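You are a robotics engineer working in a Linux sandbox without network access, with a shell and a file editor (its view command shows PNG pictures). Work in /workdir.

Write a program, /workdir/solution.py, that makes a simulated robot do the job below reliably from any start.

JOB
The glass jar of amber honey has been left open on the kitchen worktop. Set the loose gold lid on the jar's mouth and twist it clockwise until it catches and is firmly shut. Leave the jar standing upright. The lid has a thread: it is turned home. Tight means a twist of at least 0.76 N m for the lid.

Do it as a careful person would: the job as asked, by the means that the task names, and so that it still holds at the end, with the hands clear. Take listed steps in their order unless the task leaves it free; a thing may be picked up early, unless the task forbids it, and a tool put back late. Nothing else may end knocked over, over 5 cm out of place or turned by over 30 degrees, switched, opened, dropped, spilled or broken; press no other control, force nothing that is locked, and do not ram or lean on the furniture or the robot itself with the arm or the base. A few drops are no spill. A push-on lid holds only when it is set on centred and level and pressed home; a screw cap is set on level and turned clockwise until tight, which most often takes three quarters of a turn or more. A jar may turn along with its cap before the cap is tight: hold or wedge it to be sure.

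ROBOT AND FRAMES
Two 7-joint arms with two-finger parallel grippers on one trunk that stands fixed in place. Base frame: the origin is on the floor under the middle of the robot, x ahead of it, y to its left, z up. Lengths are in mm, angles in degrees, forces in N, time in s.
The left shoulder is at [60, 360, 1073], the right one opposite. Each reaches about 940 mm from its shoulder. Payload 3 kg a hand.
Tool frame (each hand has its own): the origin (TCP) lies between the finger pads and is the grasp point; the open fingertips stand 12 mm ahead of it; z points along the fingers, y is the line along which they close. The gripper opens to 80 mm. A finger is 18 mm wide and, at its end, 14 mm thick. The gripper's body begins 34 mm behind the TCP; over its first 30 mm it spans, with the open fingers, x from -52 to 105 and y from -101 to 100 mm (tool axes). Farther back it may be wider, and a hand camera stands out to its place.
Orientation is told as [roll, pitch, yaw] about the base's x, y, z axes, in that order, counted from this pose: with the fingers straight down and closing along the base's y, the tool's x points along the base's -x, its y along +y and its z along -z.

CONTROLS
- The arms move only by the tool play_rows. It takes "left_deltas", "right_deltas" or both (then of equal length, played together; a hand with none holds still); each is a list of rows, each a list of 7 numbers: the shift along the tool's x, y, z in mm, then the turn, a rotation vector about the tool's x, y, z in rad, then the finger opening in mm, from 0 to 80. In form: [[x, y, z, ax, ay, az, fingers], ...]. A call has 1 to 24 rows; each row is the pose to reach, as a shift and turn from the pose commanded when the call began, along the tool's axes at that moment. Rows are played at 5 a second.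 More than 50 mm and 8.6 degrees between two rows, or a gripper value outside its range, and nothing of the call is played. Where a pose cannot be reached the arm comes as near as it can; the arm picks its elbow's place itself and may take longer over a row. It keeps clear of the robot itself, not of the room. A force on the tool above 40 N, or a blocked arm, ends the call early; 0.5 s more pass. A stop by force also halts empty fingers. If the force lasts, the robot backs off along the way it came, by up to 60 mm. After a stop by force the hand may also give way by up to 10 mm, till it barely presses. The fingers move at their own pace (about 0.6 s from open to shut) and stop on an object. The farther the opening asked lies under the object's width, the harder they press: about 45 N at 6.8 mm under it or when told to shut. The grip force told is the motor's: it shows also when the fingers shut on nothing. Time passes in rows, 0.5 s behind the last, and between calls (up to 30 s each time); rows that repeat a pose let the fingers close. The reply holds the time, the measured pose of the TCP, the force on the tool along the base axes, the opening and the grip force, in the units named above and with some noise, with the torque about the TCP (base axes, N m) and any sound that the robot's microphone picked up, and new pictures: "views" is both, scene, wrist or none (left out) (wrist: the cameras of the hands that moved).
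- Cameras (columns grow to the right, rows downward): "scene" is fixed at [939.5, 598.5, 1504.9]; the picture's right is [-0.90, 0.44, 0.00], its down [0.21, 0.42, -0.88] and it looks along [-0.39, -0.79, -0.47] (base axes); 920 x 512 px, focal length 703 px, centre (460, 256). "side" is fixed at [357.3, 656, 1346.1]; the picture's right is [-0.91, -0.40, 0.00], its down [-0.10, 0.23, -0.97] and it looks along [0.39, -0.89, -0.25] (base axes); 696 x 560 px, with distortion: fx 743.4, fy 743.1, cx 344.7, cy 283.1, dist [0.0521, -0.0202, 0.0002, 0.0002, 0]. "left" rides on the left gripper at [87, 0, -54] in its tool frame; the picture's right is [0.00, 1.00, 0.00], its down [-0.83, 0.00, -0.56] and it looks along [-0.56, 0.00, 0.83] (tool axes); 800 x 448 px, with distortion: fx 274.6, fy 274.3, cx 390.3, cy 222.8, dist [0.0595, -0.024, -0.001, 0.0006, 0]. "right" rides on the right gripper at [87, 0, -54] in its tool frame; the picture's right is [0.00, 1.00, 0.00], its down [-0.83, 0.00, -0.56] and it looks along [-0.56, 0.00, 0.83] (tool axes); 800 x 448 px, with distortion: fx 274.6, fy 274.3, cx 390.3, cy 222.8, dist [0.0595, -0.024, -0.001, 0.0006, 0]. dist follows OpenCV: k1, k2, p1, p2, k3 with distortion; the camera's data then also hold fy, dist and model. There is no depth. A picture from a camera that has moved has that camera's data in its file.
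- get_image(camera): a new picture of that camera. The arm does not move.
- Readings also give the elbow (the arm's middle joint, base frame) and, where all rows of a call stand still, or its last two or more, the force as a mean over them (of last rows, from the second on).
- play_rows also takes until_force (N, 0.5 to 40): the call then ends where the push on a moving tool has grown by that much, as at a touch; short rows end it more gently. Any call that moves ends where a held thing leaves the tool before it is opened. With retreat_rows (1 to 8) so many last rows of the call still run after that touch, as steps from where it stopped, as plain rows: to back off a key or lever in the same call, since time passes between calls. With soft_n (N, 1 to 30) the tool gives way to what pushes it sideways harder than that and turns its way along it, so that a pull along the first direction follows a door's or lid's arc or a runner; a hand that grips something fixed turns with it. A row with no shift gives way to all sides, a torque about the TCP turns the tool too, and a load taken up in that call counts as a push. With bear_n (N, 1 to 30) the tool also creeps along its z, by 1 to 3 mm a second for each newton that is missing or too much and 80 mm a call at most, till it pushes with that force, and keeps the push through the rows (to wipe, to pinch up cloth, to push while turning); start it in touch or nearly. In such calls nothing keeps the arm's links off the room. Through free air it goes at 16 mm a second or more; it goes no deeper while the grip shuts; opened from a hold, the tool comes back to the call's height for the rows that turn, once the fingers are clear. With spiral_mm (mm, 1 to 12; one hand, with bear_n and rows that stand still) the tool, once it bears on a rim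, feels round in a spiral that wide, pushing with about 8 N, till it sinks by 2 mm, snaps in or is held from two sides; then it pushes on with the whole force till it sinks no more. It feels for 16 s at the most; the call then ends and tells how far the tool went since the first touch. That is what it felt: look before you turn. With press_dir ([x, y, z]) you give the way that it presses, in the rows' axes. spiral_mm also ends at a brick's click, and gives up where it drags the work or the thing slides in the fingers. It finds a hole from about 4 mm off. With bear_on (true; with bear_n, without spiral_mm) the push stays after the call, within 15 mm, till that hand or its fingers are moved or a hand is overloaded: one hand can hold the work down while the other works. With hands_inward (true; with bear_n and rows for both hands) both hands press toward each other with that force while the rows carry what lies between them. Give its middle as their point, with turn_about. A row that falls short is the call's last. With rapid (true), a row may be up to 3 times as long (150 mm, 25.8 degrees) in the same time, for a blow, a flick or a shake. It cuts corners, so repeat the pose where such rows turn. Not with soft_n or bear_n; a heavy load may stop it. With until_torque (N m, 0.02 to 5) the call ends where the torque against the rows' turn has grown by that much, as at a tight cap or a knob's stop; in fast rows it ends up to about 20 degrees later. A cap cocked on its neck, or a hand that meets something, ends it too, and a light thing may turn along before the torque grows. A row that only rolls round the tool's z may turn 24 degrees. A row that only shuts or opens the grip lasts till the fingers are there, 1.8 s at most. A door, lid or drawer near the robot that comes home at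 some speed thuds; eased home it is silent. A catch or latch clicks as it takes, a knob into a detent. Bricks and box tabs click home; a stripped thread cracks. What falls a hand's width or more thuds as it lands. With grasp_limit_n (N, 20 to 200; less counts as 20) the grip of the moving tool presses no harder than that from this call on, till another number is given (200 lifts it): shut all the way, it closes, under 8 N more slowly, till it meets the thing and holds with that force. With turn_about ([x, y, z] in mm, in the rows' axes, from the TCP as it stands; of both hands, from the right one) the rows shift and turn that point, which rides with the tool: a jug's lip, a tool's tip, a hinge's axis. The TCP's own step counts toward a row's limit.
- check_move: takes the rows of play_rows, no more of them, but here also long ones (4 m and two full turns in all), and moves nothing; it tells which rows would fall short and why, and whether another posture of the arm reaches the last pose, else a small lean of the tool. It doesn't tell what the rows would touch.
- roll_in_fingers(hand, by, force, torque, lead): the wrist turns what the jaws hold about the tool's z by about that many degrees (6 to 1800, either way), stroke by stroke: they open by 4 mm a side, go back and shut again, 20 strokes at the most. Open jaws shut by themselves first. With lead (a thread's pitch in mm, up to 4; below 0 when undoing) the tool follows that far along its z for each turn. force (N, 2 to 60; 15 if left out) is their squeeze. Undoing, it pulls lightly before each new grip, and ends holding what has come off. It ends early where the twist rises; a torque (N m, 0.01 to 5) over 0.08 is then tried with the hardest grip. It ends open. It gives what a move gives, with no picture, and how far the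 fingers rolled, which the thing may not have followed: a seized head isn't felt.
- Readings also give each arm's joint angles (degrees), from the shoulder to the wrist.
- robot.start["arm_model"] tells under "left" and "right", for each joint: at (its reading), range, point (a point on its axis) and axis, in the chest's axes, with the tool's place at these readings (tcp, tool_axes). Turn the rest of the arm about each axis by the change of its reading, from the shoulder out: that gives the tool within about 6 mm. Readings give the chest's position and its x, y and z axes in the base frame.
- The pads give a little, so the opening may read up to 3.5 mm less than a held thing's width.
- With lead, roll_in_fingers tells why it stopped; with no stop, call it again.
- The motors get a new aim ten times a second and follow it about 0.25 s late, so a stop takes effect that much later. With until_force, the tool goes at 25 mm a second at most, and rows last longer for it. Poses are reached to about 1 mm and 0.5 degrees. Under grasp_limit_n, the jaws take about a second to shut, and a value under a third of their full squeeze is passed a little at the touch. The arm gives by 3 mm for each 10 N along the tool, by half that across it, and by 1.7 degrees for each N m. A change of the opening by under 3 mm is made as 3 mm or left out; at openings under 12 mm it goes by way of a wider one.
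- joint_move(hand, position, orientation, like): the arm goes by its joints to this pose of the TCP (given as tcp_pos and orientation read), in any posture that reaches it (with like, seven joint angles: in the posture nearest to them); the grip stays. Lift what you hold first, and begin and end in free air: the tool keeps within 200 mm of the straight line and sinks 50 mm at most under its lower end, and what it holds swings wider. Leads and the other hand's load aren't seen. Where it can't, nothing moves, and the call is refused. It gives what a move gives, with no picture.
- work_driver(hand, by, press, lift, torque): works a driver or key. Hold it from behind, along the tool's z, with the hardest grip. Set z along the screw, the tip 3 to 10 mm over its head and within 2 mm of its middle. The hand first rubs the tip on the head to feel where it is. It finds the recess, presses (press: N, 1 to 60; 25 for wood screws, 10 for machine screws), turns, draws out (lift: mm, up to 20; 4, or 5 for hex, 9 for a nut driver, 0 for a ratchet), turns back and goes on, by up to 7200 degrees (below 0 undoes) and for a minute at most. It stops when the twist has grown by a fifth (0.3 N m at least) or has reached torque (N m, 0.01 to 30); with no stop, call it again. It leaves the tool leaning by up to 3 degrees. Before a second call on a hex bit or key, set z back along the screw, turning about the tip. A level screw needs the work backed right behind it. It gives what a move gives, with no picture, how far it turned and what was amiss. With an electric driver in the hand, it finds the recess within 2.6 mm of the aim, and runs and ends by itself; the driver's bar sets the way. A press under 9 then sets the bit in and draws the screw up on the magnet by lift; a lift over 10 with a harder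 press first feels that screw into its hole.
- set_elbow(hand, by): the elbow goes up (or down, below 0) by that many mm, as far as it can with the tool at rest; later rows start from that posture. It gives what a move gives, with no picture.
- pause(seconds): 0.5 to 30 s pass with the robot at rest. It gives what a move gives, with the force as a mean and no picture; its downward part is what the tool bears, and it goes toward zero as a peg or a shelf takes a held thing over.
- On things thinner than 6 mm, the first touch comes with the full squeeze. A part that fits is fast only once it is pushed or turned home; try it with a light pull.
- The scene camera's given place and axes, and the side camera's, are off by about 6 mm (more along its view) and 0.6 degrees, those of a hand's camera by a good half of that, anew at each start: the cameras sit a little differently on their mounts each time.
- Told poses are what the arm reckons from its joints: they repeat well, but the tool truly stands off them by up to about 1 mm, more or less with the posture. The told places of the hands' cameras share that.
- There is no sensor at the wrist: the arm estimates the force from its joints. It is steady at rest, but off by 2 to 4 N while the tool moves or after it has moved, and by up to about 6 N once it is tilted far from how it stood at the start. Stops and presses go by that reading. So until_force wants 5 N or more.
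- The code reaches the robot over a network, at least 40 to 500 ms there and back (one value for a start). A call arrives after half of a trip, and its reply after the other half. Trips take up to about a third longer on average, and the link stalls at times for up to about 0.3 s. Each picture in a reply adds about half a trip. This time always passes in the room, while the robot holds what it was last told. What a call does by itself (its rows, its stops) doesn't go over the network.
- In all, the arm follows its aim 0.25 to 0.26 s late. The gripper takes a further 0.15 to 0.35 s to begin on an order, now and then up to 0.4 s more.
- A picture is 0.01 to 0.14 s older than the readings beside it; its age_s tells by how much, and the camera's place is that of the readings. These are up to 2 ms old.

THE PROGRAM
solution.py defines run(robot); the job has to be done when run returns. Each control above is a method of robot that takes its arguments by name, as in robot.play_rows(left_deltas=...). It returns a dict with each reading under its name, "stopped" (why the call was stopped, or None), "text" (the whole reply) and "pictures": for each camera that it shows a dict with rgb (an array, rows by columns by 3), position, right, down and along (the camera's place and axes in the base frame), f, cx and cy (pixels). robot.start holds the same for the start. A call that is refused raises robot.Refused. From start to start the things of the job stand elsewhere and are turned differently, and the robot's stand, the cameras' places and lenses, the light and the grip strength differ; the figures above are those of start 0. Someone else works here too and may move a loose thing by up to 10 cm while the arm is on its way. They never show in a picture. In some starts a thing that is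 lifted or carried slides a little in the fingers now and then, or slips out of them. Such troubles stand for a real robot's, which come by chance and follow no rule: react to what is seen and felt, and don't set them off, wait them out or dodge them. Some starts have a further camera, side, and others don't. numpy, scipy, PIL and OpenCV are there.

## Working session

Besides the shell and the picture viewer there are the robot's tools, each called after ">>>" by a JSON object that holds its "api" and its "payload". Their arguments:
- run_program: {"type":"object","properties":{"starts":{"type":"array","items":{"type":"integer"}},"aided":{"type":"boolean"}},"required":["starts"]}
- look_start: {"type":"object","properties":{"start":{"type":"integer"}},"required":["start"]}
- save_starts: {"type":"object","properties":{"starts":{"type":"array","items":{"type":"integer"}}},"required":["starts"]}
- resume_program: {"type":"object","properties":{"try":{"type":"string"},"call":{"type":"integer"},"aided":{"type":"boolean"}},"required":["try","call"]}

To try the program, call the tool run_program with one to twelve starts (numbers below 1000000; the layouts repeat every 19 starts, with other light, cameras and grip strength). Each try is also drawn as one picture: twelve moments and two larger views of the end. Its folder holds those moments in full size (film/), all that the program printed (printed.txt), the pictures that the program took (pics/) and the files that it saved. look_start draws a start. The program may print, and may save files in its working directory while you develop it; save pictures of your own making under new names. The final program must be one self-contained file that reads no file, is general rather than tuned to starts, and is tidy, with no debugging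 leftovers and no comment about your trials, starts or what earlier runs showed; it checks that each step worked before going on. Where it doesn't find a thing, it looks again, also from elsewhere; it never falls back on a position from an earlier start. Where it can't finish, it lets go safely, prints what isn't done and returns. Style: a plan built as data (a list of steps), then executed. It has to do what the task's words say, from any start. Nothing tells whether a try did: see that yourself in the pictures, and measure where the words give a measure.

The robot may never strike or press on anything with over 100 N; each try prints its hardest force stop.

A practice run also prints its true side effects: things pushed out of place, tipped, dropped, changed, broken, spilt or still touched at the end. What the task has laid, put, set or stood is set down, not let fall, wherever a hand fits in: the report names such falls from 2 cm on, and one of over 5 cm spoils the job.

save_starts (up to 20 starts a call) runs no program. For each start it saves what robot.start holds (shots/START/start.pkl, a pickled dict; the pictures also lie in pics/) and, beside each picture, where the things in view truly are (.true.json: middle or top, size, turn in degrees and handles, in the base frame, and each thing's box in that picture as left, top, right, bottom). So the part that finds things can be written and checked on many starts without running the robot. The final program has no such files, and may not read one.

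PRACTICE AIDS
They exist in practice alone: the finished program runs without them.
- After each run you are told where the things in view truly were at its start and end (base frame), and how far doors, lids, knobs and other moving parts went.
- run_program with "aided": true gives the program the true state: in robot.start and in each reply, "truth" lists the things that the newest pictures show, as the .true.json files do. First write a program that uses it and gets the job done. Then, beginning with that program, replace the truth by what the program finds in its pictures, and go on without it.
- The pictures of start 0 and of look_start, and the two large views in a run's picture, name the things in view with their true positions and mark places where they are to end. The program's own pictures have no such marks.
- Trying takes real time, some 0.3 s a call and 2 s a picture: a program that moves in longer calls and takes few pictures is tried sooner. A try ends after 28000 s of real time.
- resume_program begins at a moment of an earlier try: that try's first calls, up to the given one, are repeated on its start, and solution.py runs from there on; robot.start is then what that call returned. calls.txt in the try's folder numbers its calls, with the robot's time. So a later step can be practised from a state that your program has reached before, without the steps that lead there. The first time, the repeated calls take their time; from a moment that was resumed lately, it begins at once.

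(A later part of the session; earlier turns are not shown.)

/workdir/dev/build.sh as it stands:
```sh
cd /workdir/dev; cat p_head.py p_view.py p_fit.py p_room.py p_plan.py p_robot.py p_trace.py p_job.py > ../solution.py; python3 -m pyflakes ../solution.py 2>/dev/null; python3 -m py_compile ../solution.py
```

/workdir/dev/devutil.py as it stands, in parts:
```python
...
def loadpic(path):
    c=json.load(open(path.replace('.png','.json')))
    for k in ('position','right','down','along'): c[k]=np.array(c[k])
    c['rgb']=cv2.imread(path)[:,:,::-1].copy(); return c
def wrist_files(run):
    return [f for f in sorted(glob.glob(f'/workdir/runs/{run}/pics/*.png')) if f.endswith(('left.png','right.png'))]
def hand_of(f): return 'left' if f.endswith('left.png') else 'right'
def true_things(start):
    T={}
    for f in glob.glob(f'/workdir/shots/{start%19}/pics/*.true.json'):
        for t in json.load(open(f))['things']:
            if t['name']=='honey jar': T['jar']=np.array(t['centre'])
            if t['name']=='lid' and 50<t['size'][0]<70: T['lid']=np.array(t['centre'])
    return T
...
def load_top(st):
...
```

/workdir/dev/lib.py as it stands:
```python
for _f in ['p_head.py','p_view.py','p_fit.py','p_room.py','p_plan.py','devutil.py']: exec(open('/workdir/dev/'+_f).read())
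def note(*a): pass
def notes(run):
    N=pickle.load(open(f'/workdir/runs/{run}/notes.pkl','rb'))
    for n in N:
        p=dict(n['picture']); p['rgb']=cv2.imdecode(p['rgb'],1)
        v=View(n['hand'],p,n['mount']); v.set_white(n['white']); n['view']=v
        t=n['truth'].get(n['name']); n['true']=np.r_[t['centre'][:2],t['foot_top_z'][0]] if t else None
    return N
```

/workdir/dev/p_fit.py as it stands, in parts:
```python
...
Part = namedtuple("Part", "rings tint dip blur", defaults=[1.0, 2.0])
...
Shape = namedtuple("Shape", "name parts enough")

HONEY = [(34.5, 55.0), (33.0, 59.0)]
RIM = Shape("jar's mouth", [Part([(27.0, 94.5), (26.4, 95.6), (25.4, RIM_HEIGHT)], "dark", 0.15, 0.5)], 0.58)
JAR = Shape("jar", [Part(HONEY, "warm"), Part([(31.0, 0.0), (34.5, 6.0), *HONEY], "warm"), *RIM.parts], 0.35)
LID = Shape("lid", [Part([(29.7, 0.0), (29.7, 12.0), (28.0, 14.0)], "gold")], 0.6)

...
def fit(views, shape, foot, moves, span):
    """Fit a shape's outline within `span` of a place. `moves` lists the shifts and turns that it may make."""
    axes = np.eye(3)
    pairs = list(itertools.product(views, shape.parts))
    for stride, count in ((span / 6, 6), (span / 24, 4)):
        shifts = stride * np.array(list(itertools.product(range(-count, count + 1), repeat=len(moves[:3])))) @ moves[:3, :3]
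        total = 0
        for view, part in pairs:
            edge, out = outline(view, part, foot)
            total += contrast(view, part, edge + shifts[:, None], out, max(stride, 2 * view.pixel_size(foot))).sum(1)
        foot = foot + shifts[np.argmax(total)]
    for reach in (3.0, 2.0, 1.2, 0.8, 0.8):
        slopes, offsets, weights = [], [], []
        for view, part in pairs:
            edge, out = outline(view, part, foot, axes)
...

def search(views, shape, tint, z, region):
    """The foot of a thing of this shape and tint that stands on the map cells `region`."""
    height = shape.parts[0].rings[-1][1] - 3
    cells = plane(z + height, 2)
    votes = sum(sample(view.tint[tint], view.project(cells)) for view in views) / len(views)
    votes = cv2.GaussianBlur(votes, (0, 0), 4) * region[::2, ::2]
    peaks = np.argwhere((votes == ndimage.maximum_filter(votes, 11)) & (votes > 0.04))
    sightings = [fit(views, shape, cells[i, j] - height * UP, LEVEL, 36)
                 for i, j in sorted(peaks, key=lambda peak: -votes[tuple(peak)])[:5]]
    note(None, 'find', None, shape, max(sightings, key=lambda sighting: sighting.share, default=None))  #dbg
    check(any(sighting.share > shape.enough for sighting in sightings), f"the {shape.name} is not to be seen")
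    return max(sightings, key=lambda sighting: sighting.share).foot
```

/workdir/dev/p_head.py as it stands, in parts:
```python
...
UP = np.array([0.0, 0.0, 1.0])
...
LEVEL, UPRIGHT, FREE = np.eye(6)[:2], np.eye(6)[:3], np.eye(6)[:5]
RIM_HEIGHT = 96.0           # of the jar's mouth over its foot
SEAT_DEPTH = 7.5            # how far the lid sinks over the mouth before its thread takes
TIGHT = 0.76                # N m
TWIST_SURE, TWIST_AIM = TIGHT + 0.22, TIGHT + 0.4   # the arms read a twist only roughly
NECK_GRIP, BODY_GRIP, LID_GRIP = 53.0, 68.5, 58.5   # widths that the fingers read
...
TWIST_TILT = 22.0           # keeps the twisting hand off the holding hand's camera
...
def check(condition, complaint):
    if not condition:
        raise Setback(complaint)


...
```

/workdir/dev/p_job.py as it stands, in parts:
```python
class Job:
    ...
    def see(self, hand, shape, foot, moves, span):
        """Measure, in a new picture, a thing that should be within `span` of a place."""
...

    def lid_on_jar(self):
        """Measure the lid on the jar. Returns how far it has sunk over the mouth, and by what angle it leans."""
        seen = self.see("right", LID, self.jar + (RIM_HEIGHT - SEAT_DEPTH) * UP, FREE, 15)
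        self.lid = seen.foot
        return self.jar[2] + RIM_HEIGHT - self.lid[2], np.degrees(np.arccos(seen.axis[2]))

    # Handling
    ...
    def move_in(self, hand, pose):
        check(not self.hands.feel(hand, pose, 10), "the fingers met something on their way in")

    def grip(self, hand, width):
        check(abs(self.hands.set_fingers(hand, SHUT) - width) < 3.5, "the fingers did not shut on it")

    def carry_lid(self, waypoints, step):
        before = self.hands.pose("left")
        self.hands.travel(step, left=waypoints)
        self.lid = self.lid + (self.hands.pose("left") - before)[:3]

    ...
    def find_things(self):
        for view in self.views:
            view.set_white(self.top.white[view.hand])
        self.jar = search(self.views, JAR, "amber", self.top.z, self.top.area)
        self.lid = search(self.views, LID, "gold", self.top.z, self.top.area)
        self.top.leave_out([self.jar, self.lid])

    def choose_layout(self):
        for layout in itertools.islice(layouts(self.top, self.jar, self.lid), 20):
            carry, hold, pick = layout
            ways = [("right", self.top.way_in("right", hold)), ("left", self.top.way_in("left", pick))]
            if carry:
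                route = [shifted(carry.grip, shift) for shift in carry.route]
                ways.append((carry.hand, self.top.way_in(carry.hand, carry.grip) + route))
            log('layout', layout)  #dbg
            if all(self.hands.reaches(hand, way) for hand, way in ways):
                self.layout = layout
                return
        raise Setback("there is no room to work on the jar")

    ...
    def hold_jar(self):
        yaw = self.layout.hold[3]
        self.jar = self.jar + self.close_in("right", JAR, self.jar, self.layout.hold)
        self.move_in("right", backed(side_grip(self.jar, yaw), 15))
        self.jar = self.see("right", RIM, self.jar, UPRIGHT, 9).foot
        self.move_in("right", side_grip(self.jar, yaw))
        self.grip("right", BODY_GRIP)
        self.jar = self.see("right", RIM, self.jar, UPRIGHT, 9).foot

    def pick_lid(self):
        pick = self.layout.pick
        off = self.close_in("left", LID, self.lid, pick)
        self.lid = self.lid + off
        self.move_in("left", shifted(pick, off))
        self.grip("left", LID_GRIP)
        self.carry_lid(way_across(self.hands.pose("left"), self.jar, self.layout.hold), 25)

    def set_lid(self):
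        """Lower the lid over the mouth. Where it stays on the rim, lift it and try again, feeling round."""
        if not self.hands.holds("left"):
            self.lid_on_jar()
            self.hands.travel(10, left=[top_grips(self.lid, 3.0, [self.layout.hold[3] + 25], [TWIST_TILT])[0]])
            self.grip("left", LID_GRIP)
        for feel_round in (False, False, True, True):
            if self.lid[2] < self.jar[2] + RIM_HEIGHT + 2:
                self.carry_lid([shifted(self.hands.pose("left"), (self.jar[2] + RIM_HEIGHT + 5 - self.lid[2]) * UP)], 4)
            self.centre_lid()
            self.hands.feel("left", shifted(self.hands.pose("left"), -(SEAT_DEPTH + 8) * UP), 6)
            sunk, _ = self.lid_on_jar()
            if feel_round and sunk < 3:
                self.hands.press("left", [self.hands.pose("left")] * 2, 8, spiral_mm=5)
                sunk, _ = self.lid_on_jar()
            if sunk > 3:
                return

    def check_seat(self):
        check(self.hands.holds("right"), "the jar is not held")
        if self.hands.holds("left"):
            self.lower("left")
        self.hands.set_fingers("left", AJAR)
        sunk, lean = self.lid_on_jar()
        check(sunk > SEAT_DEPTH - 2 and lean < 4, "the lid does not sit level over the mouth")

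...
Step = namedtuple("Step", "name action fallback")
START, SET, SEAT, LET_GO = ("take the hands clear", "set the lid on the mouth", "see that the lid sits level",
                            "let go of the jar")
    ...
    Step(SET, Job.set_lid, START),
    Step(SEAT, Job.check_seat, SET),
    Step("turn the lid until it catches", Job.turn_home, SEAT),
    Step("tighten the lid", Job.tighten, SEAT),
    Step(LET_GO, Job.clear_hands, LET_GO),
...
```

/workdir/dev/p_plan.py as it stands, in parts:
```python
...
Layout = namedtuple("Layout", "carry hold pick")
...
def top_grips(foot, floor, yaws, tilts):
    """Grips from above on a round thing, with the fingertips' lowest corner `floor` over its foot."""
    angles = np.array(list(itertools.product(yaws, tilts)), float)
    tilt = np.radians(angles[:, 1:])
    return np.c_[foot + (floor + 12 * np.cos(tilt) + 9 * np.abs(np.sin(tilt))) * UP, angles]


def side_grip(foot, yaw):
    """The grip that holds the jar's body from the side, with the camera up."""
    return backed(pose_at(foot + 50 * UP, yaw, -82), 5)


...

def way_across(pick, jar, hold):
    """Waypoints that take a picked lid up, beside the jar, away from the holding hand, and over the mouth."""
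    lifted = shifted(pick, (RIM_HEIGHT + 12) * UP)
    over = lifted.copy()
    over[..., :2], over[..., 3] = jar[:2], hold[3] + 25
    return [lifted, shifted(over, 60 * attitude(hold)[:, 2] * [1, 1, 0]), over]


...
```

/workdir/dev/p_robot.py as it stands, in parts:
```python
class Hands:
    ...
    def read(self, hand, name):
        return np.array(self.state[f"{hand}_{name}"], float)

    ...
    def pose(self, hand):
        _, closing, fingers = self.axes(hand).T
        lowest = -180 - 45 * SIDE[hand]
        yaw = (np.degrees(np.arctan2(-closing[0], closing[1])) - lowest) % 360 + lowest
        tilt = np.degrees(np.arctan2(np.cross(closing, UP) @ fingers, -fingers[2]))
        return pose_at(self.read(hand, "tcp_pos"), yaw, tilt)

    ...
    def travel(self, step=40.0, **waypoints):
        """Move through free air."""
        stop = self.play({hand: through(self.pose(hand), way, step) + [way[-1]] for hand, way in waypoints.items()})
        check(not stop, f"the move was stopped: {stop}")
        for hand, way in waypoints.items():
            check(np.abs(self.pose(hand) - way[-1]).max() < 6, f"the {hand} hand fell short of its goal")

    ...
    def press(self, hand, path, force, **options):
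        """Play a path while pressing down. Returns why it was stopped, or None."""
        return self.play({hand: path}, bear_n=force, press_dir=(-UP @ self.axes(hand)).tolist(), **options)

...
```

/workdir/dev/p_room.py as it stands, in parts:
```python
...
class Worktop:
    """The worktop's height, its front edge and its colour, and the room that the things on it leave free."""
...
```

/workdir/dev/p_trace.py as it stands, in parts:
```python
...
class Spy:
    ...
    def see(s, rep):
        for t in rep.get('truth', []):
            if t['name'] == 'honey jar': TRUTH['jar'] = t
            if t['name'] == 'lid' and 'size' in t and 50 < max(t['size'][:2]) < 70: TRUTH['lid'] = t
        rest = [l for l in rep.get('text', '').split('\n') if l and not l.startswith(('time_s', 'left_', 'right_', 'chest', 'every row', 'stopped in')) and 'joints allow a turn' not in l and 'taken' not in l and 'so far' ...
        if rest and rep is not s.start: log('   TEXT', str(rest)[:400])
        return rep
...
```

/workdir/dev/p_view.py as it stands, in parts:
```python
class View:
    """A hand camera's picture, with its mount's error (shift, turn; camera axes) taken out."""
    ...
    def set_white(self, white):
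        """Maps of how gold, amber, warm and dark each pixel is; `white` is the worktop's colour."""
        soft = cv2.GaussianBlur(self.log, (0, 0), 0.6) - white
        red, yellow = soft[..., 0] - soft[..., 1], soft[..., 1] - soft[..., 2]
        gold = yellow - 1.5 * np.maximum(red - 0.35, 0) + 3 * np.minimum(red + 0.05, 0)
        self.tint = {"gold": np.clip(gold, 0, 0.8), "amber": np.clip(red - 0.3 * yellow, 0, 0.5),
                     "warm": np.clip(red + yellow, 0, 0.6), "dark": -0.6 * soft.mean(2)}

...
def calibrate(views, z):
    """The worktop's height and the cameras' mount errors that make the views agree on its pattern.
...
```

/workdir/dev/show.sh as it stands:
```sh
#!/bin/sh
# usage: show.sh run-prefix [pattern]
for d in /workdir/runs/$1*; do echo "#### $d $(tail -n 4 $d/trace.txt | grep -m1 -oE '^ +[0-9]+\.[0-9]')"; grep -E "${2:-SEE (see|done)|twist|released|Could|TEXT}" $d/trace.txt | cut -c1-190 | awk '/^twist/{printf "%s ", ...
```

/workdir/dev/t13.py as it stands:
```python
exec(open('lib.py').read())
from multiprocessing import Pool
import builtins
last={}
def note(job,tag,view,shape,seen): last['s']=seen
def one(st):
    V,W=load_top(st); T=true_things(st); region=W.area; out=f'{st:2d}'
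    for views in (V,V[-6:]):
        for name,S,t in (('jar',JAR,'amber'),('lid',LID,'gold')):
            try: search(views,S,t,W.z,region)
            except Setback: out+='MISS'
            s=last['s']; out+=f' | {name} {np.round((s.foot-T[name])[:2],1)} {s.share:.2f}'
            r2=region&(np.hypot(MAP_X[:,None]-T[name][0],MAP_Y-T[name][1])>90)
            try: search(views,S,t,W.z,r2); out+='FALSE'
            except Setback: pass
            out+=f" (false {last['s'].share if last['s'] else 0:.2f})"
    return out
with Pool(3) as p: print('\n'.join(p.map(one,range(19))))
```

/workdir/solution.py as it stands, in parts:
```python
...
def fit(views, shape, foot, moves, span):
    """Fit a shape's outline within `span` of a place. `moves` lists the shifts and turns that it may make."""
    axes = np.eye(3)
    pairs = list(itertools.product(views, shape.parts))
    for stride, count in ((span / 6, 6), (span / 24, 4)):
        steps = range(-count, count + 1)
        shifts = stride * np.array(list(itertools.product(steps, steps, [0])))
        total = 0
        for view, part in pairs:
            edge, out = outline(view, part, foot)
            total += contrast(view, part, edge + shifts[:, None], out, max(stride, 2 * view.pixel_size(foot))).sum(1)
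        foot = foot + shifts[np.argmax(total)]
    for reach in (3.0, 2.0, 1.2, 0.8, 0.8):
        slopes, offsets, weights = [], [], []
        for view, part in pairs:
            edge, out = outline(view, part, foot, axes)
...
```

```bash
cd /workdir/dev; python3 - <<'E'
s=open('p_fit.py').read()
s=s.replace('''LID = Shape("lid", [Part([(29.7, 0.0), (29.7, 12.0), (28.0, 14.0)], "gold")], 0.6)''','''LID = Shape("lid", [Part([(29.7, 0.0), *LID_FACE], "gold"), Part(LID_FACE, "gold")], 0.6)''')
s=s.replace('''HONEY = [(34.5, 55.0), (33.0, 59.0)]
''','''HONEY, LID_FACE = [(34.5, 55.0), (33.0, 59.0)], [(29.7, 12.0), (28.0, 14.0)]
''')
open('p_fit.py','w').write(s)
E
cat > t22.py <<'E'
exec(open('lib.py').read())
rng=np.random.default_rng(0); R={}
for d in sorted(glob.glob('/workdir/runs/01[128]_start*')):
    for n in notes(os.path.basename(d)):
        v=n['view']
        if n['true'] is None: continue
        if n['tag']=='rim' or n.get('shape')=="jar's mouth":
            for k in range(3):
                s=fit([v],RIM,n['foot']+rng.uniform(-1,1,3)*[5,5,3],UPRIGHT,9); R.setdefault('rim',[]).append(np.r_[s.foot-n['foot'],s.share])
        if n['name']=='lid' and n['hand']=='left' and n['tag']!='done':
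            for k in range(3):
                s=fit([v],LID,n['foot']+rng.uniform(-1,1,3)*[12,12,0],LEVEL,48); R.setdefault('closelid',[]).append(np.r_[s.foot-n['true'],s.share])
            R.setdefault('closelid old',[]).append(np.r_[n['foot']-n['true'],0])
for k,v in R.items(): v=np.array(v); print(k,len(v),'med',np.median(v,0),'sd',v.std(0),'min',v.min(0),'max',v.max(0))
E
python3 t22.py; python3 t13.py | sed 's/| jar[^|]*//g'
```

```text
rim 90 med [-0.   -0.    0.    0.89] sd [0.31 1.63 2.3  0.08] min [ -2.04 -11.32 -14.36   0.59] max [1.73 0.1  0.15 0.99]
closelid 45 med [ 0.86  0.18 -0.1   0.84] sd [0.88 1.16 0.7  0.03] min [-1.8  -2.54 -1.3   0.7 ] max [2.41 1.66 1.07 0.87]
closelid old 15 med [ 1.15  0.12 -0.1   0.  ] sd [0.75 1.15 0.7  0.  ] min [ 0.21 -2.35 -1.3   0.  ] max [2.71 1.31 1.07 0.  ]
 0 | lid [ 1.6 -0.6] 0.92 (false 0.36) | lid [ 0.9 -1.6] 0.91 (false 0.31)
 1 | lid [ 0.5 -2.5] 0.91 (false 0.32) | lid [ 2.5 -1.3] 0.92 (false 0.31)
 2 | lid [ 0.2 -2. ] 0.90 (false 0.28) | lid [ 2.5 -0.3] 0.97 (false 0.35)
 3 | lid [ 1.6 -0.2] 0.92 (false 0.36) | lid [1.8 0.5] 0.91 (false 0.32)
 4 | lid [-0.5 -2.2] 0.91 (false 0.30) | lid [ 1.9 -0.8] 0.89 (false 0.33)
 5 | lid [-0.2 -0.5] 0.88 (false 0.36) | lid [ 0.2 -1.4] 0.83 (false 0.36)
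 6 | lid [ 0.6 -3.3] 0.82 (false 0.33) | lid [ 3.1 -1.3] 0.87 (false 0.37)
 7 | lid [-0.2 -3.4] 0.89 (false 0.36) | lid [ 2.  -1.5] 0.95 (false 0.41)
 8 | lid [ 1.5 -0.3] 0.91 (false 0.31) | lid [ 1.9 -0.2] 0.87 (false 0.35)
 9 | lid [ 0.3 -0.4] 0.89 (false 0.31) | lid [1.4 0.3] 0.88 (false 0.29)
10 | lid [ 1.4 -2.2] 0.93 (false 0.39) | lid [ 2.5 -0. ] 0.97 (false 0.33)
11 | lid [2.3 0.6] 0.90 (false 0.35) | lid [2.3 0.8] 0.90 (false 0.34)
12 | lid [-0.2 -2.2] 0.90 (false 0.32) | lid [ 2.8 -0.6] 0.97 (false 0.29)
13 | lid [-0.1 -2.8] 0.87 (false 0.28) | lid [ 1.1 -2.4] 0.85 (false 0.34)
14 | lid [ 0.8 -0.3] 0.91 (false 0.34) | lid [ 1.4 -0.7] 0.87 (false 0.37)
15 | lid [2.2 0.1] 0.93 (false 0.31) | lid [ 2.4 -0.7] 0.94 (false 0.36)
16 | lid [ 0.8 -0.1] 0.93 (false 0.33) | lid [2.2 1.3] 0.94 (false 0.32)
17 | lid [-0.9 -1.9] 0.92 (false 0.29) | lid [-0.6 -2.2] 0.95 (false 0.31)
18 | lid [ 0.4 -1.1] 0.94 (false 0.30) | lid [ 2.3 -0.5] 0.89 (false 0.40)
```

```bash
cd /workdir/dev; python3 - <<'E'
s=open('p_fit.py').read()
s=s.replace('''        shifts = stride * np.array(list(itertools.product(range(-count, count + 1), repeat=len(moves[:3])))) @ moves[:3, :3]
''','''        steps = range(-count, count + 1)
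        shifts = stride * np.array(list(itertools.product(steps, steps, steps if moves is FREE else [0])))
''')
s=s.replace('''def search(views, shape, tint, z, region):
    """The foot of a thing of this shape and tint that stands on the map cells `region`."""''','''def search(views, shape, tint, z, region, perches=()):
    """The foot of a thing of this shape and tint that stands on the map cells `region` or on one of the perches."""''')
s=s.replace('''    note(None, 'find',''','''    sightings += [fit(views, shape, perch, FREE, 15) for perch in perches]
    note(None, 'find',''')
open('p_fit.py','w').write(s)

s=open('p_plan.py').read()
s=s.replace('''def way_across(''','''def perch_grip(lid, yaw):
    """The grip on the lid as it lies loose on the jar."""
    return top_grips(lid, 3.0, [yaw + 25], [TWIST_TILT])[0]


def way_across(''')
open('p_plan.py','w').write(s)

s=open('p_job.py').read()
s=s.replace('''    def lid_on_jar(self):
        """Measure the lid on the jar. Returns how far it has sunk over the mouth, and by what angle it leans."""
        seen = self.see("right", LID, self.jar + (RIM_HEIGHT - SEAT_DEPTH) * UP, FREE, 15)
        self.lid = seen.foot
        return self.jar[2] + RIM_HEIGHT - self.lid[2], np.degrees(np.arccos(seen.axis[2]))
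''','''    def lid_is_on(self):
        return self.lid[2] > self.top.z + RIM_HEIGHT / 2

    def lid_sits(self, depth, lean=4):
        """Measure the lid on the jar: has it sunk this far over the mouth, leaning by less than `lean`?"""
        self.lid, axis, _ = self.see("right", LID, self.jar + SEAT, FREE, 15)
        return self.lid[2] < self.jar[2] + RIM_HEIGHT - depth and axis[2] > np.cos(np.radians(lean))

    def measure_mouth(self):
        if self.lid_is_on():
            self.jar = np.r_[self.see("right", LID, self.jar + SEAT, FREE, 15).foot[:2], self.top.z]
        else:
            self.jar = self.see("right", RIM, self.jar, UPRIGHT, 9).foot
''')
s=s.replace('''self.lid = search(self.views, LID, "gold", self.top.z, self.top.area)''','''self.lid = search(self.views, LID, "gold", self.top.z, self.top.area, [self.jar + SEAT])''')
s=s.replace('''    def choose_layout(self):
''','''    def choose_layout(self):
        if self.layout and self.lid_is_on():
            yaw = self.layout.hold[3]
            self.layout = Layout(None, side_grip(self.jar, yaw), perch_grip(self.lid, yaw))
            return
''')
s=s.replace('''        self.jar = self.see("right", RIM, self.jar, UPRIGHT, 9).foot
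        self.move_in("right", side_grip(self.jar, yaw))
        self.grip("right", BODY_GRIP)
        self.jar = self.see("right", RIM, self.jar, UPRIGHT, 9).foot
''','''        self.measure_mouth()
        self.move_in("right", side_grip(self.jar, yaw))
        self.grip("right", BODY_GRIP)
        self.measure_mouth()
''')
s=s.replace('''        self.grip("left", LID_GRIP)
        self.carry_lid(way_across(self.hands.pose("left"), self.jar, self.layout.hold), 25)
''','''        if not self.lid_is_on():
            self.grip("left", LID_GRIP)
            self.carry_lid(way_across(self.hands.pose("left"), self.jar, self.layout.hold), 25)
''')
s=s.replace('''            self.lid_on_jar()
            self.hands.travel(10, left=[top_grips(self.lid, 3.0, [self.layout.hold[3] + 25], [TWIST_TILT])[0]])
''','''            if self.lid_sits(SEAT_DEPTH - 2):
                return
            self.hands.travel(10, left=[perch_grip(self.lid, self.layout.hold[3])])
''')
s=s.replace('''            sunk, _ = self.lid_on_jar()
            if feel_round and sunk < 3:
                self.hands.press("left", [self.hands.pose("left")] * 2, 8, spiral_mm=5)
                sunk, _ = self.lid_on_jar()
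            if sunk > 3:
                return
''','''            if feel_round and not self.lid_sits(3, lean=15):
                self.hands.press("left", [self.hands.pose("left")] * 2, 8, spiral_mm=5)
            if self.lid_sits(3, lean=15):
                return
''')
s=s.replace('''        sunk, lean = self.lid_on_jar()
        check(sunk > SEAT_DEPTH - 2 and lean < 4, "the lid does not sit level over the mouth")''','''        check(self.lid_sits(SEAT_DEPTH - 2), "the lid does not sit level over the mouth")''')
s=s.replace('''        sunk, lean = self.lid_on_jar()
        check(sunk > SEAT_DEPTH + 1.5 and lean < 4, "the lid has jammed before it is home")''','''        check(self.lid_sits(SEAT_DEPTH + 1.5), "the lid has jammed before it is home")''')
s=s.replace('START, SET, SEAT, LET_GO =','START, SET, SEE_SEAT, LET_GO =').replace('Step(SEAT,','Step(SEE_SEAT,').replace('Job.turn_home, SEAT)','Job.turn_home, SEE_SEAT)').replace('Job.tighten, SEAT)','Job.tighten, SEE_SEAT)')
open('p_job.py','w').write(s)
s=open('p_head.py').read()
s=s.replace('''TIGHT = 0.76 ''','''SEAT = (RIM_HEIGHT - SEAT_DEPTH) * UP
TIGHT = 0.76 ''')
open('p_head.py','w').write(s)
s=open('p_trace.py').read()
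s=s.replace("'chest', ","'chest', 'head pan', ")
open('p_trace.py','w').write(s)
E
grep -n "lid_on_jar" p_*.py; sh build.sh
cat > t23.py <<'E'
exec(open('lib.py').read())
for st in range(0,19):
    V,W=load_top(st); T=true_things(st); jar=np.r_[T['jar'][:2],W.z]
    s=fit(V,LID,jar+SEAT,FREE,15); print(st,round(s.share,2),s.foot-jar,end=' | ')
print()
F=wrist_files('018_start7')[-10:]
V=[View(hand_of(f),loadpic(f),np.zeros(6)) for f in F]; z,m=calibrate(V,909); W=Worktop(V,z)
for v in V: v.set_white(W.white[v.hand])
def note(job,tag,view,shape,seen): print(seen)
jar=search(V,JAR,'amber',z,W.area); t=time.time(); print(search(V,LID,'gold',z,W.area,[jar+SEAT]),time.time()-t)
E
python3 t23.py
```

```text
0 0.19 [ 5.79 -7.39 77.28] | 1 0.16 [-19.11 -11.3   70.26] | 2 0.17 [ -7.14 -13.23  72.43] | 3 0.14 [-12.9   12.98  69.89] | 4 0.18 [-9.17 19.44 77.43] | 5 0.26 [-11.37  -8.26  69.51] | 6 0.23 [-17.   -11.92  67.54] | 7 0.22 [ -1.55 -11.56  73.22] | 8 0.19 [-20.6  -15.78  69.98] | 9 0.19 [ 5.06 -7.34 76.89] | 10 0.23 [ 7.88 16.05 73.73] | 11 0.15 [-4.99  7.08 70.72] | 12 0.17 [ -8.01 -15.42  72.03] | 13 0.18 [-10.23  -9.67  70.23] | 14 0.17 [ 1.22 -0.84 81.06] | 15 0.15 [-13.51 -14.69  68.54] | 16 0.21 [-10.41 -12.84  70.65] | 17 0.26 [-16.62  12.01  67.68] | 18 0.25 [ -4.69 -12.01  69.38] | 
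Sighting(foot=array([673.68, -99.05, 908.87]), axis=array([0., 0., 1.]), share=np.float64(0.6356818181818181))
Sighting(foot=array([673.35, -98.82, 993.24]), axis=array([-0.02,  0.03,  1.  ]), share=np.float64(0.8416666666666666))
[673.35 -98.82 993.24] 2.009936571121216
```

>>> {"api": "run_program", "payload": {"starts": [15,16,17,18,7,2], "aided": true}}

```text
start 15: the program ran to its end; ended at 209 s after 116 calls; force stops 0; side effects: none; picture: runs/019_start15/film.png
truly, at the start (base frame, mm): honey jar middle [881.0, -119.0, 958.0], turned -112.0 degrees; lid middle [838.0, 230.0, 1111.0], turned -100.0 degrees; shelf stable milk carton middle [838.0, 230.0, 1011.0], turned -100.0 degrees; lid middle [730.0, 86.0, 917.0], turned 90.0 degrees; wall cupboard light button middle [933.0, 400.0, 1406.0], slid to -0.0 (shut 0.0, open 2.0)
truly, at the end (base frame, mm): honey jar middle [703.0, -68.0, 958.0], turned -112.0 degrees; lid middle [838.0, 230.0, 1111.0], turned -100.0 degrees; lid middle [703.0, -68.0, 1003.0], turned 141.0 degrees; shelf stable milk carton middle [838.0, 230.0, 1011.0], turned -100.0 degrees; tumbler middle [950.0, -284.0, 956.0], turned 90.0 degrees; wall cupboard light button middle [933.0, 400.0, 1406.0], slid to -0.0 (shut 0.0, open 2.0)
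truly, parts that move: wall cupboard light button slides from 0 (shut) to 2 (open) mm: -0 at the start, -0 to -0 on the way, -0 at the end; kettle lid turns from 0 (shut) to 82 (open) degrees: -0 at the start, -0 to -0 on the way, -0 at the end; kettle switch turns from 0 (shut) to 14 (open) degrees: 0 at the start, 0 to 0 on the way, 0 at the end
The jar stands upright, and its lid is shut with a twist of 1.35 N m.

start 16: the program ran to its end; ended at 288 s after 143 calls; force stops 0; side effects: none; picture: runs/019_start16/film.png
truly, at the start (base frame, mm): honey jar middle [851.0, -103.0, 958.0], turned 119.0 degrees; lid middle [838.0, 230.0, 1111.0], turned -100.0 degrees; shelf stable milk carton middle [838.0, 230.0, 1011.0], turned -100.0 degrees; lid middle [730.0, 143.0, 917.0], turned 90.0 degrees
truly, at the end (base frame, mm): honey jar middle [705.0, -64.0, 958.0], turned 112.0 degrees; lid middle [838.0, 230.0, 1111.0], turned -100.0 degrees; lid middle [705.0, -64.0, 1003.0], turned 136.0 degrees; shelf stable milk carton middle [838.0, 230.0, 1011.0], turned -100.0 degrees; tumbler middle [950.0, -227.0, 956.0], turned 90.0 degrees
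truly, parts that move: kettle lid turns from 0 (shut) to 82 (open) degrees: -0 at the start, -0 to -0 on the way, -0 at the end; kettle switch turns from 0 (shut) to 14 (open) degrees: 0 at the start, 0 to 0 on the way, 0 at the end
Could not bring the jar within reach of both hands: the move was stopped: stopped in row 12 (right hand): the held thing left the tool; the commanded pose is now the measured one.
Could not bring the jar within reach of both hands: the move was stopped: stopped in row 8 (right hand): the held thing left the tool; the commanded pose is now the measured one.
The jar stands upright, and its lid is shut with a twist of 1.09 N m.

start 17: the program ran to its end; ended at 208 s after 112 calls; force stops 0; side effects: none; picture: runs/019_start17/film.png
truly, at the start (base frame, mm): honey jar middle [801.0, -155.0, 958.0], turned -11.0 degrees; lid middle [888.0, 230.0, 1111.0], turned -100.0 degrees; shelf stable milk carton middle [888.0, 230.0, 1011.0], turned -100.0 degrees; lid middle [861.0, 40.0, 917.0], turned 90.0 degrees
truly, at the end (base frame, mm): honey jar middle [696.0, -101.0, 958.0], turned -12.0 degrees; lid middle [696.0, -101.0, 1003.0], turned 143.0 degrees; lid middle [888.0, 230.0, 1111.0], turned -100.0 degrees; shelf stable milk carton middle [888.0, 230.0, 1011.0], turned -100.0 degrees
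truly, parts that move: kettle lid turns from 0 (shut) to 82 (open) degrees: -0 at the start, -0 to -0 on the way, -0 at the end; kettle switch turns from 0 (shut) to 14 (open) degrees: 0 at the start, 0 to 0 on the way, 0 at the end
Could not bring the jar within reach of both hands: the move was stopped: stopped in row 8 (right hand): the held thing left the tool; the commanded pose is now the measured one.
The jar stands upright, and its lid is shut with a twist of 1.28 N m.

start 18: the program ran to its end; ended at 190 s after 87 calls; force stops 0; side effects: none; picture: runs/019_start18/film.png
truly, at the start (base frame, mm): honey jar middle [626.0, -100.0, 958.0], turned 106.0 degrees; lid middle [738.0, 230.0, 1111.0], turned -100.0 degrees; shelf stable milk carton middle [738.0, 230.0, 1011.0], turned -100.0 degrees; lid middle [531.0, 40.0, 917.0], turned 90.0 degrees; wall cupboard light button middle [833.0, 400.0, 1406.0], slid to -0.0 (shut 0.0, open 2.0); lid middle [879.0, -270.0, 1030.0], turned -80.0 degrees; tumbler middle [751.0, -330.0, 956.0], turned 90.0 degrees; kettle lid middle [928.0, 65.0, 1125.0], turned to -0.0 degrees (shut 0.0, open 82.0); cocoa tin middle [879.0, -270.0, 973.0], turned -80.0 degrees
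truly, at the end (base frame, mm): honey jar middle [578.0, -97.0, 958.0], turned 99.0 degrees; lid middle [578.0, -97.0, 1003.0], turned -176.0 degrees; lid middle [738.0, 230.0, 1111.0], turned -100.0 degrees; shelf stable milk carton middle [738.0, 230.0, 1011.0], turned -100.0 degrees; tumbler middle [751.0, -330.0, 956.0], turned 90.0 degrees; lid middle [879.0, -270.0, 1030.0], turned -80.0 degrees; wall cupboard light button middle [833.0, 400.0, 1406.0], slid to -0.0 (shut 0.0, open 2.0)
truly, parts that move: wall cupboard light button slides from 0 (shut) to 2 (open) mm: -0 at the start, -0 to -0 on the way, -0 at the end; kettle lid turns from 0 (shut) to 82 (open) degrees: -0 at the start, -0 to -0 on the way, -0 at the end; kettle switch turns from 0 (shut) to 14 (open) degrees: 0 at the start, 0 to 0 on the way, 0 at the end; kitchen unit cupboard door turns from 0 (shut) to 94 (open) degrees: 0 at the start, 0 to 0 on the way, 0 at the end
The jar stands upright, and its lid is shut with a twist of 1.24 N m.

start 7: the program ran to its end; ended at 212 s after 100 calls; force stops 0; side effects: none; picture: runs/019_start7/film.png
truly, at the start (base frame, mm): honey jar middle [705.0, -181.0, 958.0], turned -12.0 degrees; lid middle [838.0, 230.0, 1111.0], turned -100.0 degrees; shelf stable milk carton middle [838.0, 230.0, 1011.0], turned -100.0 degrees; lid middle [768.0, 40.0, 917.0], turned 90.0 degrees
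truly, at the end (base frame, mm): honey jar middle [677.0, -97.0, 958.0], turned -21.0 degrees; lid middle [677.0, -97.0, 1003.0], turned 142.0 degrees; lid middle [838.0, 230.0, 1111.0], turned -100.0 degrees; shelf stable milk carton middle [838.0, 230.0, 1011.0], turned -100.0 degrees
truly, parts that move: kettle lid turns from 0 (shut) to 82 (open) degrees: -0 at the start, -0 to -0 on the way, -0 at the end; kettle switch turns from 0 (shut) to 14 (open) degrees: 0 at the start, 0 to 0 on the way, 0 at the end
The jar stands upright, and its lid is shut with a twist of 1.20 N m.

start 2: the program ran to its end; ended at 184 s after 90 calls; force stops 0; side effects: none; picture: runs/019_start2/film.png
truly, at the start (base frame, mm): honey jar middle [799.0, -131.0, 958.0], turned -152.0 degrees; lid middle [838.0, 180.0, 1111.0], turned -100.0 degrees; shelf stable milk carton middle [838.0, 180.0, 1011.0], turned -100.0 degrees; lid middle [730.0, 71.0, 917.0], turned 90.0 degrees
truly, at the end (base frame, mm): honey jar middle [678.0, -100.0, 958.0], turned -161.0 degrees; lid middle [678.0, -100.0, 1003.0], turned 135.0 degrees; lid middle [838.0, 180.0, 1111.0], turned -100.0 degrees; shelf stable milk carton middle [838.0, 180.0, 1011.0], turned -100.0 degrees; tumbler middle [950.0, -299.0, 956.0], turned 90.0 degrees
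truly, parts that move: kettle lid turns from 0 (shut) to 82 (open) degrees: -0 at the start, -0 to -0 on the way, -0 at the end; kettle switch turns from 0 (shut) to 14 (open) degrees: 0 at the start, 0 to 0 on the way, 0 at the end
The jar stands upright, and its lid is shut with a twist of 1.27 N m.
```

```bash
cd /workdir/dev; ./show.sh 019_ | cut -c1-170
```

```text
#### /workdir/runs/019_start15    206.6
  SEE see jar [ 884.1 -121.6  908.7] sure 0.72 err [ 3.1 -2.6 -1.3] tilt 0 yaw -112.0 axis [0. 0.] rel [ 0.9 -0.9  0. ]
  SEE see jar [702.5 -68.2 908.7] sure 0.6 err [-0.5 -1.2 -1.3] tilt 0 yaw -112.0 axis [0. 0.] rel [-2.5  1.8  0. ]
  SEE see jar's [703.3 -69.1 908.9] sure 0.81 err [ 0.3 -2.1 -1.1] tilt 0 yaw -112.0 axis [0. 0.] rel [ 0.8 -0.8  0.2]
  SEE see jar's [703.5 -69.3 908.9] sure 0.84 err [ 0.5 -2.3 -1.1] tilt 0 yaw -112.0 axis [0. 0.] rel [ 0.2 -0.3 -0. ]
  SEE see lid [731.2  86.6 908.7] sure 0.84 err [ 1.2  0.6 -1.3] tilt 0 yaw 90.0 axis [0. 0.] rel [ 27.7 155.9  -0.2]
  SEE see lid [ 702.5  -69.6 1016.9] sure 0.89 err [ 0.5 -0.6 -1.1] tilt 1 yaw 45.0 axis [-0.7  0.3] rel [ -1.   -0.2 107.9]
  SEE see lid [ 703.8  -69.3 1007.8] sure 0.9 err [ 0.8 -0.3 -1.2] tilt 1 yaw 45.0 axis [-0.4  0.9] rel [ 0.3  0.  98.9]
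  SEE see lid [703.8 -68.9 997.4] sure 0.9 err [ 0.8 -0.9 -0.6] tilt 0 yaw 45.0 axis [0.1 0. ] rel [ 0.3  0.4 88.5]
  SEE see lid [703.7 -68.8 997.1] sure 0.9 err [ 0.7 -0.8 -0.9] tilt 0 yaw 44.0 axis [-0.2  0.2] rel [ 0.2  0.5 88.2]
-0.06 0.01 -0.14 0.0 -0.02 -0.22 -0.09 -0.07 -0.02 0.04 -0.01 0.01 -0.02 -0.02 0.02 -0.01 0.01 -0.02 -0.07 -0.02 0.05 0.06 0.21 0.24 0.32 0.44 0.62 0.82 released 0.82 0.8
0.57 0.81 0.76 0.81 0.7 0.57 0.65 0.9 0.92 1.1 1.34 released 1.34 1.35
  SEE see lid [703.8 -68.4 994.5] sure 0.91 err [ 0.8 -0.4 -1.5] tilt 0 yaw 141.0 axis [0.5 1.3] rel [ 0.3  1.  85.6]
  SEE done lid [704.9 -69.  993.1] sure 0.84 err [ 1.9 -1.  -2.9] tilt 0 yaw 141.0 axis [0. 0.] rel [ 1.4  0.3 84.2]
#### /workdir/runs/019_start16    284.8
  SEE see jar [ 853.7 -102.1  909.5] sure 0.45 err [ 2.7  0.9 -0.5] tilt 0 yaw 119.0 axis [0. 0.] rel [1.8 0.3 0. ]
Could not bring the jar within reach of both hands: the move was stopped: stopped in row 12 (right hand): the held thing left the tool; the commanded pose is now the meas
  SEE see jar [783.7 -86.3 909.5] sure 0.79 err [ 1.7  0.7 -0.5] tilt 0 yaw 118.0 axis [0. 0.] rel [1.2 0.8 0. ]
Could not bring the jar within reach of both hands: the move was stopped: stopped in row 8 (right hand): the held thing left the tool; the commanded pose is now the measu
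  SEE see jar [753.8 -81.  909.4] sure 0.77 err [ 1.8 -0.  -0.6] tilt 0 yaw 120.0 axis [0. 0.] rel [ 0.9 -0.1  0. ]
  SEE see jar [704.8 -68.1 909.4] sure 0.56 err [ 0.8 -0.1 -0.6] tilt 0 yaw 120.0 axis [0. 0.] rel [-0.2  1.9  0. ]
  SEE see jar's [705.1 -67.9 908.4] sure 0.79 err [ 1.1  0.1 -1.6] tilt 0 yaw 120.0 axis [0. 0.] rel [ 0.3  0.1 -1. ]
  SEE see jar's [706.1 -68.1 908.8] sure 0.84 err [ 1.1 -0.1 -1.2] tilt 0 yaw 120.0 axis [0. 0.] rel [ 1.  -0.2  0.4]
  SEE see lid [729.8 144.5 909.4] sure 0.84 err [-0.2  1.5 -0.6] tilt 0 yaw 90.0 axis [0. 0.] rel [ 23.7 212.6   0.6]
  SEE see lid [ 706.7  -68.1 1017.5] sure 0.9 err [ 0.7  0.9 -1.5] tilt 0 yaw 45.0 axis [-0.7  0.8] rel [  0.6   0.1 108.7]
  SEE see lid [ 706.6  -67.8 1007.8] sure 0.9 err [ 0.6  1.2 -1.2] tilt 0 yaw 45.0 axis [-0.3  1.4] rel [ 0.6  0.3 99.1]
  SEE see lid [ 705.6  -68.7 1008. ] sure 0.89 err [ 0.6  1.3 -1. ] tilt 0 yaw 45.0 axis [-0.2  1.5] rel [-0.5 -0.6 99.3]
  SEE see lid [ 706.3  -67.8 1007.4] sure 0.9 err [ 1.3  1.2 -1.6] tilt 0 yaw 45.0 axis [-0.8  1.4] rel [ 0.2  0.3 98.6]
  SEE see lid [706.2 -67.6 996.3] sure 0.87 err [ 1.2  0.4 -1.7] tilt 0 yaw 45.0 axis [-0.2  0. ] rel [ 0.1  0.5 87.5]
  SEE see lid [706.3 -67.7 996.4] sure 0.89 err [ 1.3  0.3 -1.6] tilt 0 yaw 45.0 axis [-0.   0.3] rel [ 0.3  0.4 87.6]
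0.46 0.61 0.64 0.51 0.39 0.47 0.74 0.84 0.98 0.76 1.01 1.1 0.71 released 1.1 1.09
  SEE see lid [706.  -62.5 993.5] sure 0.92 err [ 1.   1.5 -2.5] tilt 0 yaw 136.0 axis [0.2 1. ] rel [-0.1  5.6 84.7]
  SEE done lid [705.7 -64.5 994.2] sure 0.83 err [ 0.7 -0.5 -1.8] tilt 0 yaw 136.0 axis [0. 0.] rel [-0.4  3.6 85.4]
#### /workdir/runs/019_start17    205.2
  SEE see jar [ 802.  -153.8  911. ] sure 0.77 err [1.  1.2 1. ] tilt 0 yaw -11.0 axis [0. 0.] rel [1.  1.8 0. ]
Could not bring the jar within reach of both hands: the move was stopped: stopped in row 8 (right hand): the held thing left the tool; the commanded pose is now the measu
  SEE see jar [ 776.7 -141.2  910.4] sure 0.76 err [1.7 0.8 0.4] tilt 0 yaw -12.0 axis [0. 0.] rel [1.2 1.3 0. ]
  SEE see jar [ 695.2 -103.2  910.4] sure 0.59 err [ 1.2 -2.2  0.4] tilt 0 yaw -12.0 axis [0. 0.] rel [ 0.2 -3.2  0. ]
  SEE see jar's [ 695.3 -100.9  908.6] sure 0.76 err [ 1.3  0.1 -1.4] tilt 0 yaw -12.0 axis [0. 0.] rel [ 0.2  2.3 -1.9]
  SEE see jar's [ 696.8 -101.7  908.9] sure 0.84 err [ 1.8 -0.7 -1.1] tilt 0 yaw -12.0 axis [0. 0.] rel [ 1.5 -0.8  0.4]
  SEE see lid [859.9  40.3 910.4] sure 0.83 err [-1.1  0.3  0.4] tilt 0 yaw 90.0 axis [0. 0.] rel [163.1 141.9   1.5]
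  SEE see lid [ 698.9 -100.7 1016.6] sure 0.91 err [ 1.9  0.3 -1.4] tilt 0 yaw 45.0 axis [-0.4  0.6] rel [  2.    1.  107.7]
  SEE see lid [ 696.6 -101.8 1007.9] sure 0.88 err [ 1.6  0.2 -2.1] tilt 0 yaw 45.0 axis [-0.3  1.6] rel [-0.2 -0.1 99. ]
  SEE see lid [ 697.  -100.5  996.1] sure 0.9 err [ 2.   0.5 -1.9] tilt 0 yaw 44.0 axis [0.3 1.1] rel [ 0.2  1.2 87.2]
  SEE see lid [ 696.8 -100.5  996.1] sure 0.9 err [ 1.8  0.5 -1.9] tilt 0 yaw 44.0 axis [0.3 1.2] rel [ 0.   1.2 87.2]
0.64 0.83 0.79 0.66 0.49 0.37 0.38 0.9 1.0 1.14 1.26 released 1.26 1.28
  SEE see lid [ 697.5 -100.1  993.5] sure 0.89 err [ 1.5 -0.1 -2.5] tilt 0 yaw 143.0 axis [0.4 1.5] rel [ 0.6  1.6 84.6]
  SEE done lid [ 696.2 -100.6  995.4] sure 0.85 err [ 0.2  0.4 -0.6] tilt 0 yaw 143.0 axis [0. 0.] rel [-0.6  1.1 86.5]
#### /workdir/runs/019_start18    185.9
  SEE see jar [626.2 -99.5 909.9] sure 0.72 err [ 0.2  0.5 -0.1] tilt 0 yaw 106.0 axis [0. 0.] rel [0.3 0.9 0. ]
  SEE see jar [ 576.7 -102.7  909.9] sure 0.64 err [ 0.7 -1.7 -0.1] tilt 0 yaw 106.0 axis [0. 0.] rel [ 1.7 -2.7  0. ]
  SEE see jar's [ 576.6 -101.7  909.1] sure 0.87 err [ 0.6 -0.7 -0.9] tilt 0 yaw 106.0 axis [0. 0.] rel [-0.   1.1 -0.9]
  SEE see jar's [ 577.4 -102.   909.1] sure 0.84 err [ 1.4 -1.  -0.9] tilt 0 yaw 106.0 axis [0. 0.] rel [ 0.8 -0.3  0. ]
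  SEE see lid [531.   38.3 909.9] sure 0.84 err [-0.  -1.7 -0.1] tilt 0 yaw 90.0 axis [0. 0.] rel [-46.4 140.3   0.8]
  SEE see lid [ 576.6  -99.2 1016.6] sure 0.86 err [ 0.6 -0.2 -0.4] tilt 1 yaw 95.0 axis [ 0.  -0.1] rel [ -0.8   2.7 107.5]
  SEE see lid [ 577.5 -102.2 1009.2] sure 0.94 err [ 0.5 -0.2 -0.8] tilt 1 yaw 95.0 axis [0.2 0.6] rel [  0.1  -0.2 100.1]
  SEE see lid [ 577.6 -102.1  997.4] sure 0.94 err [ 0.6 -0.1 -0.6] tilt 0 yaw 95.0 axis [0.3 1.5] rel [ 0.2 -0.1 88.2]
  SEE see lid [ 577.3 -101.6  997.2] sure 0.92 err [ 1.3 -0.6 -0.8] tilt 0 yaw 95.0 axis [0.4 1.2] rel [-0.1  0.4 88.1]
0.48 0.62 0.63 0.88 0.94 1.04 1.08 1.08 0.94 1.01 1.21 released 1.21 1.24
  SEE see lid [579.8 -99.2 994.8] sure 0.93 err [ 0.8  0.8 -0.2] tilt 2 yaw -176.0 axis [ 0.8 -0.6] rel [ 2.4  2.7 85.7]
  SEE done lid [578.  -97.9 994.3] sure 0.83 err [-0.  -0.9 -1.7] tilt 0 yaw -176.0 axis [0. 0.] rel [ 0.6  4.1 85.1]
#### /workdir/runs/019_start2    180.7
  SEE see jar [ 800.5 -131.1  909.3] sure 0.81 err [ 1.5 -0.1 -0.7] tilt 0 yaw -152.0 axis [0. 0.] rel [0.9 1.1 0. ]
  SEE see jar [677.  -99.6 909.3] sure 0.64 err [ 1.  -0.6 -0.7] tilt 0 yaw -155.0 axis [0. 0.] rel [0.  0.4 0. ]
  SEE see jar's [ 677.4 -100.4  909.1] sure 0.86 err [ 1.4 -1.4 -0.9] tilt 0 yaw -155.0 axis [0. 0.] rel [ 0.4 -0.8 -0.2]
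  SEE see jar's [ 679.  -100.6  909.7] sure 0.8 err [ 2.  -1.6 -0.3] tilt 0 yaw -156.0 axis [0. 0.] rel [ 1.6 -0.2  0.7]
  SEE see lid [730.5  71.9 909.3] sure 0.84 err [ 0.5  0.9 -0.7] tilt 0 yaw 90.0 axis [0. 0.] rel [ 51.5 172.5  -0.4]
  SEE see lid [ 680.6 -100.6 1017.8] sure 0.93 err [ 1.6 -0.6 -0.2] tilt 0 yaw 43.0 axis [-0.7  0.8] rel [  1.6  -0.  108.1]
  SEE see lid [ 679.1 -100.4 1008.5] sure 0.9 err [ 1.1 -0.4 -0.5] tilt 0 yaw 43.0 axis [-0.5  1.7] rel [ 0.1  0.2 98.8]
  SEE see lid [679.2 -99.9 997.5] sure 0.93 err [ 2.2 -0.9 -0.5] tilt 0 yaw 43.0 axis [-0.   0.3] rel [ 0.2  0.7 87.7]
  SEE see lid [679.5 -99.8 997.5] sure 0.92 err [ 1.5 -0.8 -0.5] tilt 0 yaw 43.0 axis [0.6 0.8] rel [ 0.5  0.9 87.8]
0.6 0.7 0.76 0.7 0.52 0.5 0.35 0.7 0.8 0.77 0.84 1.06 1.14 1.22 released 1.22 1.27
  SEE see lid [679.2 -99.5 994.1] sure 0.9 err [ 1.2 -0.5 -1.9] tilt 0 yaw 135.0 axis [-0.1  1. ] rel [ 0.2  1.1 84.3]
  SEE done lid [ 677.8 -100.5  994.1] sure 0.82 err [-0.2 -0.5 -1.9] tilt 0 yaw 135.0 axis [0. 0.] rel [-1.2  0.1 84.3]
#### /workdir/runs/019_start7    208.4
  SEE see jar [ 704.9 -182.2  909.4] sure 0.79 err [-0.1 -1.2 -0.6] tilt 0 yaw -12.0 axis [0. 0.] rel [0.  0.3 0. ]
  SEE see jar [ 675.4 -100.9  909.4] sure 0.57 err [-0.6 -1.9 -0.6] tilt 0 yaw -12.0 axis [0. 0.] rel [ 0.4 -0.9  0. ]
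  SEE see jar's [ 675.8 -101.2  910. ] sure 0.88 err [-0.2 -2.2 -0. ] tilt 0 yaw -12.0 axis [0. 0.] rel [ 0.4 -0.3  0.5]
  SEE see jar's [ 676.4 -101.9  909.9] sure 0.88 err [ 0.4 -2.9 -0.1] tilt 0 yaw -13.0 axis [0. 0.] rel [ 0.6 -0.7 -0.1]
  SEE see lid [769.7  39.8 909.4] sure 0.85 err [ 1.7 -0.2 -0.6] tilt 0 yaw 90.0 axis [0. 0.] rel [ 93.3 141.7  -0.5]
  SEE see lid [ 676.3 -103.  1017. ] sure 0.91 err [ 0.3 -2.   0. ] tilt 1 yaw 54.0 axis [-0.4  1.5] rel [ -0.1  -1.1 107.1]
  SEE see lid [ 676.6 -101.5 1008.1] sure 0.94 err [ 0.6 -1.5  0.1] tilt 1 yaw 54.0 axis [-0.3  2. ] rel [ 0.2  0.4 98.2]
  SEE see lid [ 676.9 -101.1 1009. ] sure 0.93 err [-0.1 -1.1 -0. ] tilt 1 yaw 54.0 axis [-0.1  0.7] rel [ 0.4  0.8 99.1]
  SEE see lid [ 676.9 -102.3 1009.2] sure 0.93 err [-0.1 -1.3 -0.8] tilt 1 yaw 54.0 axis [0.3 0.8] rel [ 0.5 -0.4 99.2]
  SEE see lid [ 675.9 -102.2 1009.1] sure 0.9 err [-0.1 -1.2 -0.9] tilt 1 yaw 54.0 axis [0.4 0.8] rel [-0.6 -0.3 99.2]
  SEE see lid [ 676.2 -100.9  996.8] sure 0.92 err [ 0.2 -0.9 -1.2] tilt 0 yaw 55.0 axis [0.1 0.5] rel [-0.2  1.  86.9]
  SEE see lid [ 676.5 -100.8  996.9] sure 0.93 err [ 0.5 -0.8 -1.1] tilt 0 yaw 55.0 axis [0.2 0.9] rel [ 0.1  1.1 87. ]
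0.66 0.72 0.86 0.98 0.52 0.54 0.9 0.9 0.77 0.8 0.61 0.7 0.64 0.81 1.02 1.14 1.23 released 1.23 1.2
  SEE see lid [676.4 -97.7 993.8] sure 0.91 err [ 0.4 -0.7 -2.2] tilt 0 yaw 142.0 axis [-0.2  0.8] rel [-0.   4.2 83.9]
  SEE done lid [677.  -98.4 993.3] sure 0.82 err [ 0.  -1.4 -2.7] tilt 0 yaw 142.0 axis [0. 0.] rel [ 0.6  3.5 83.4]
```

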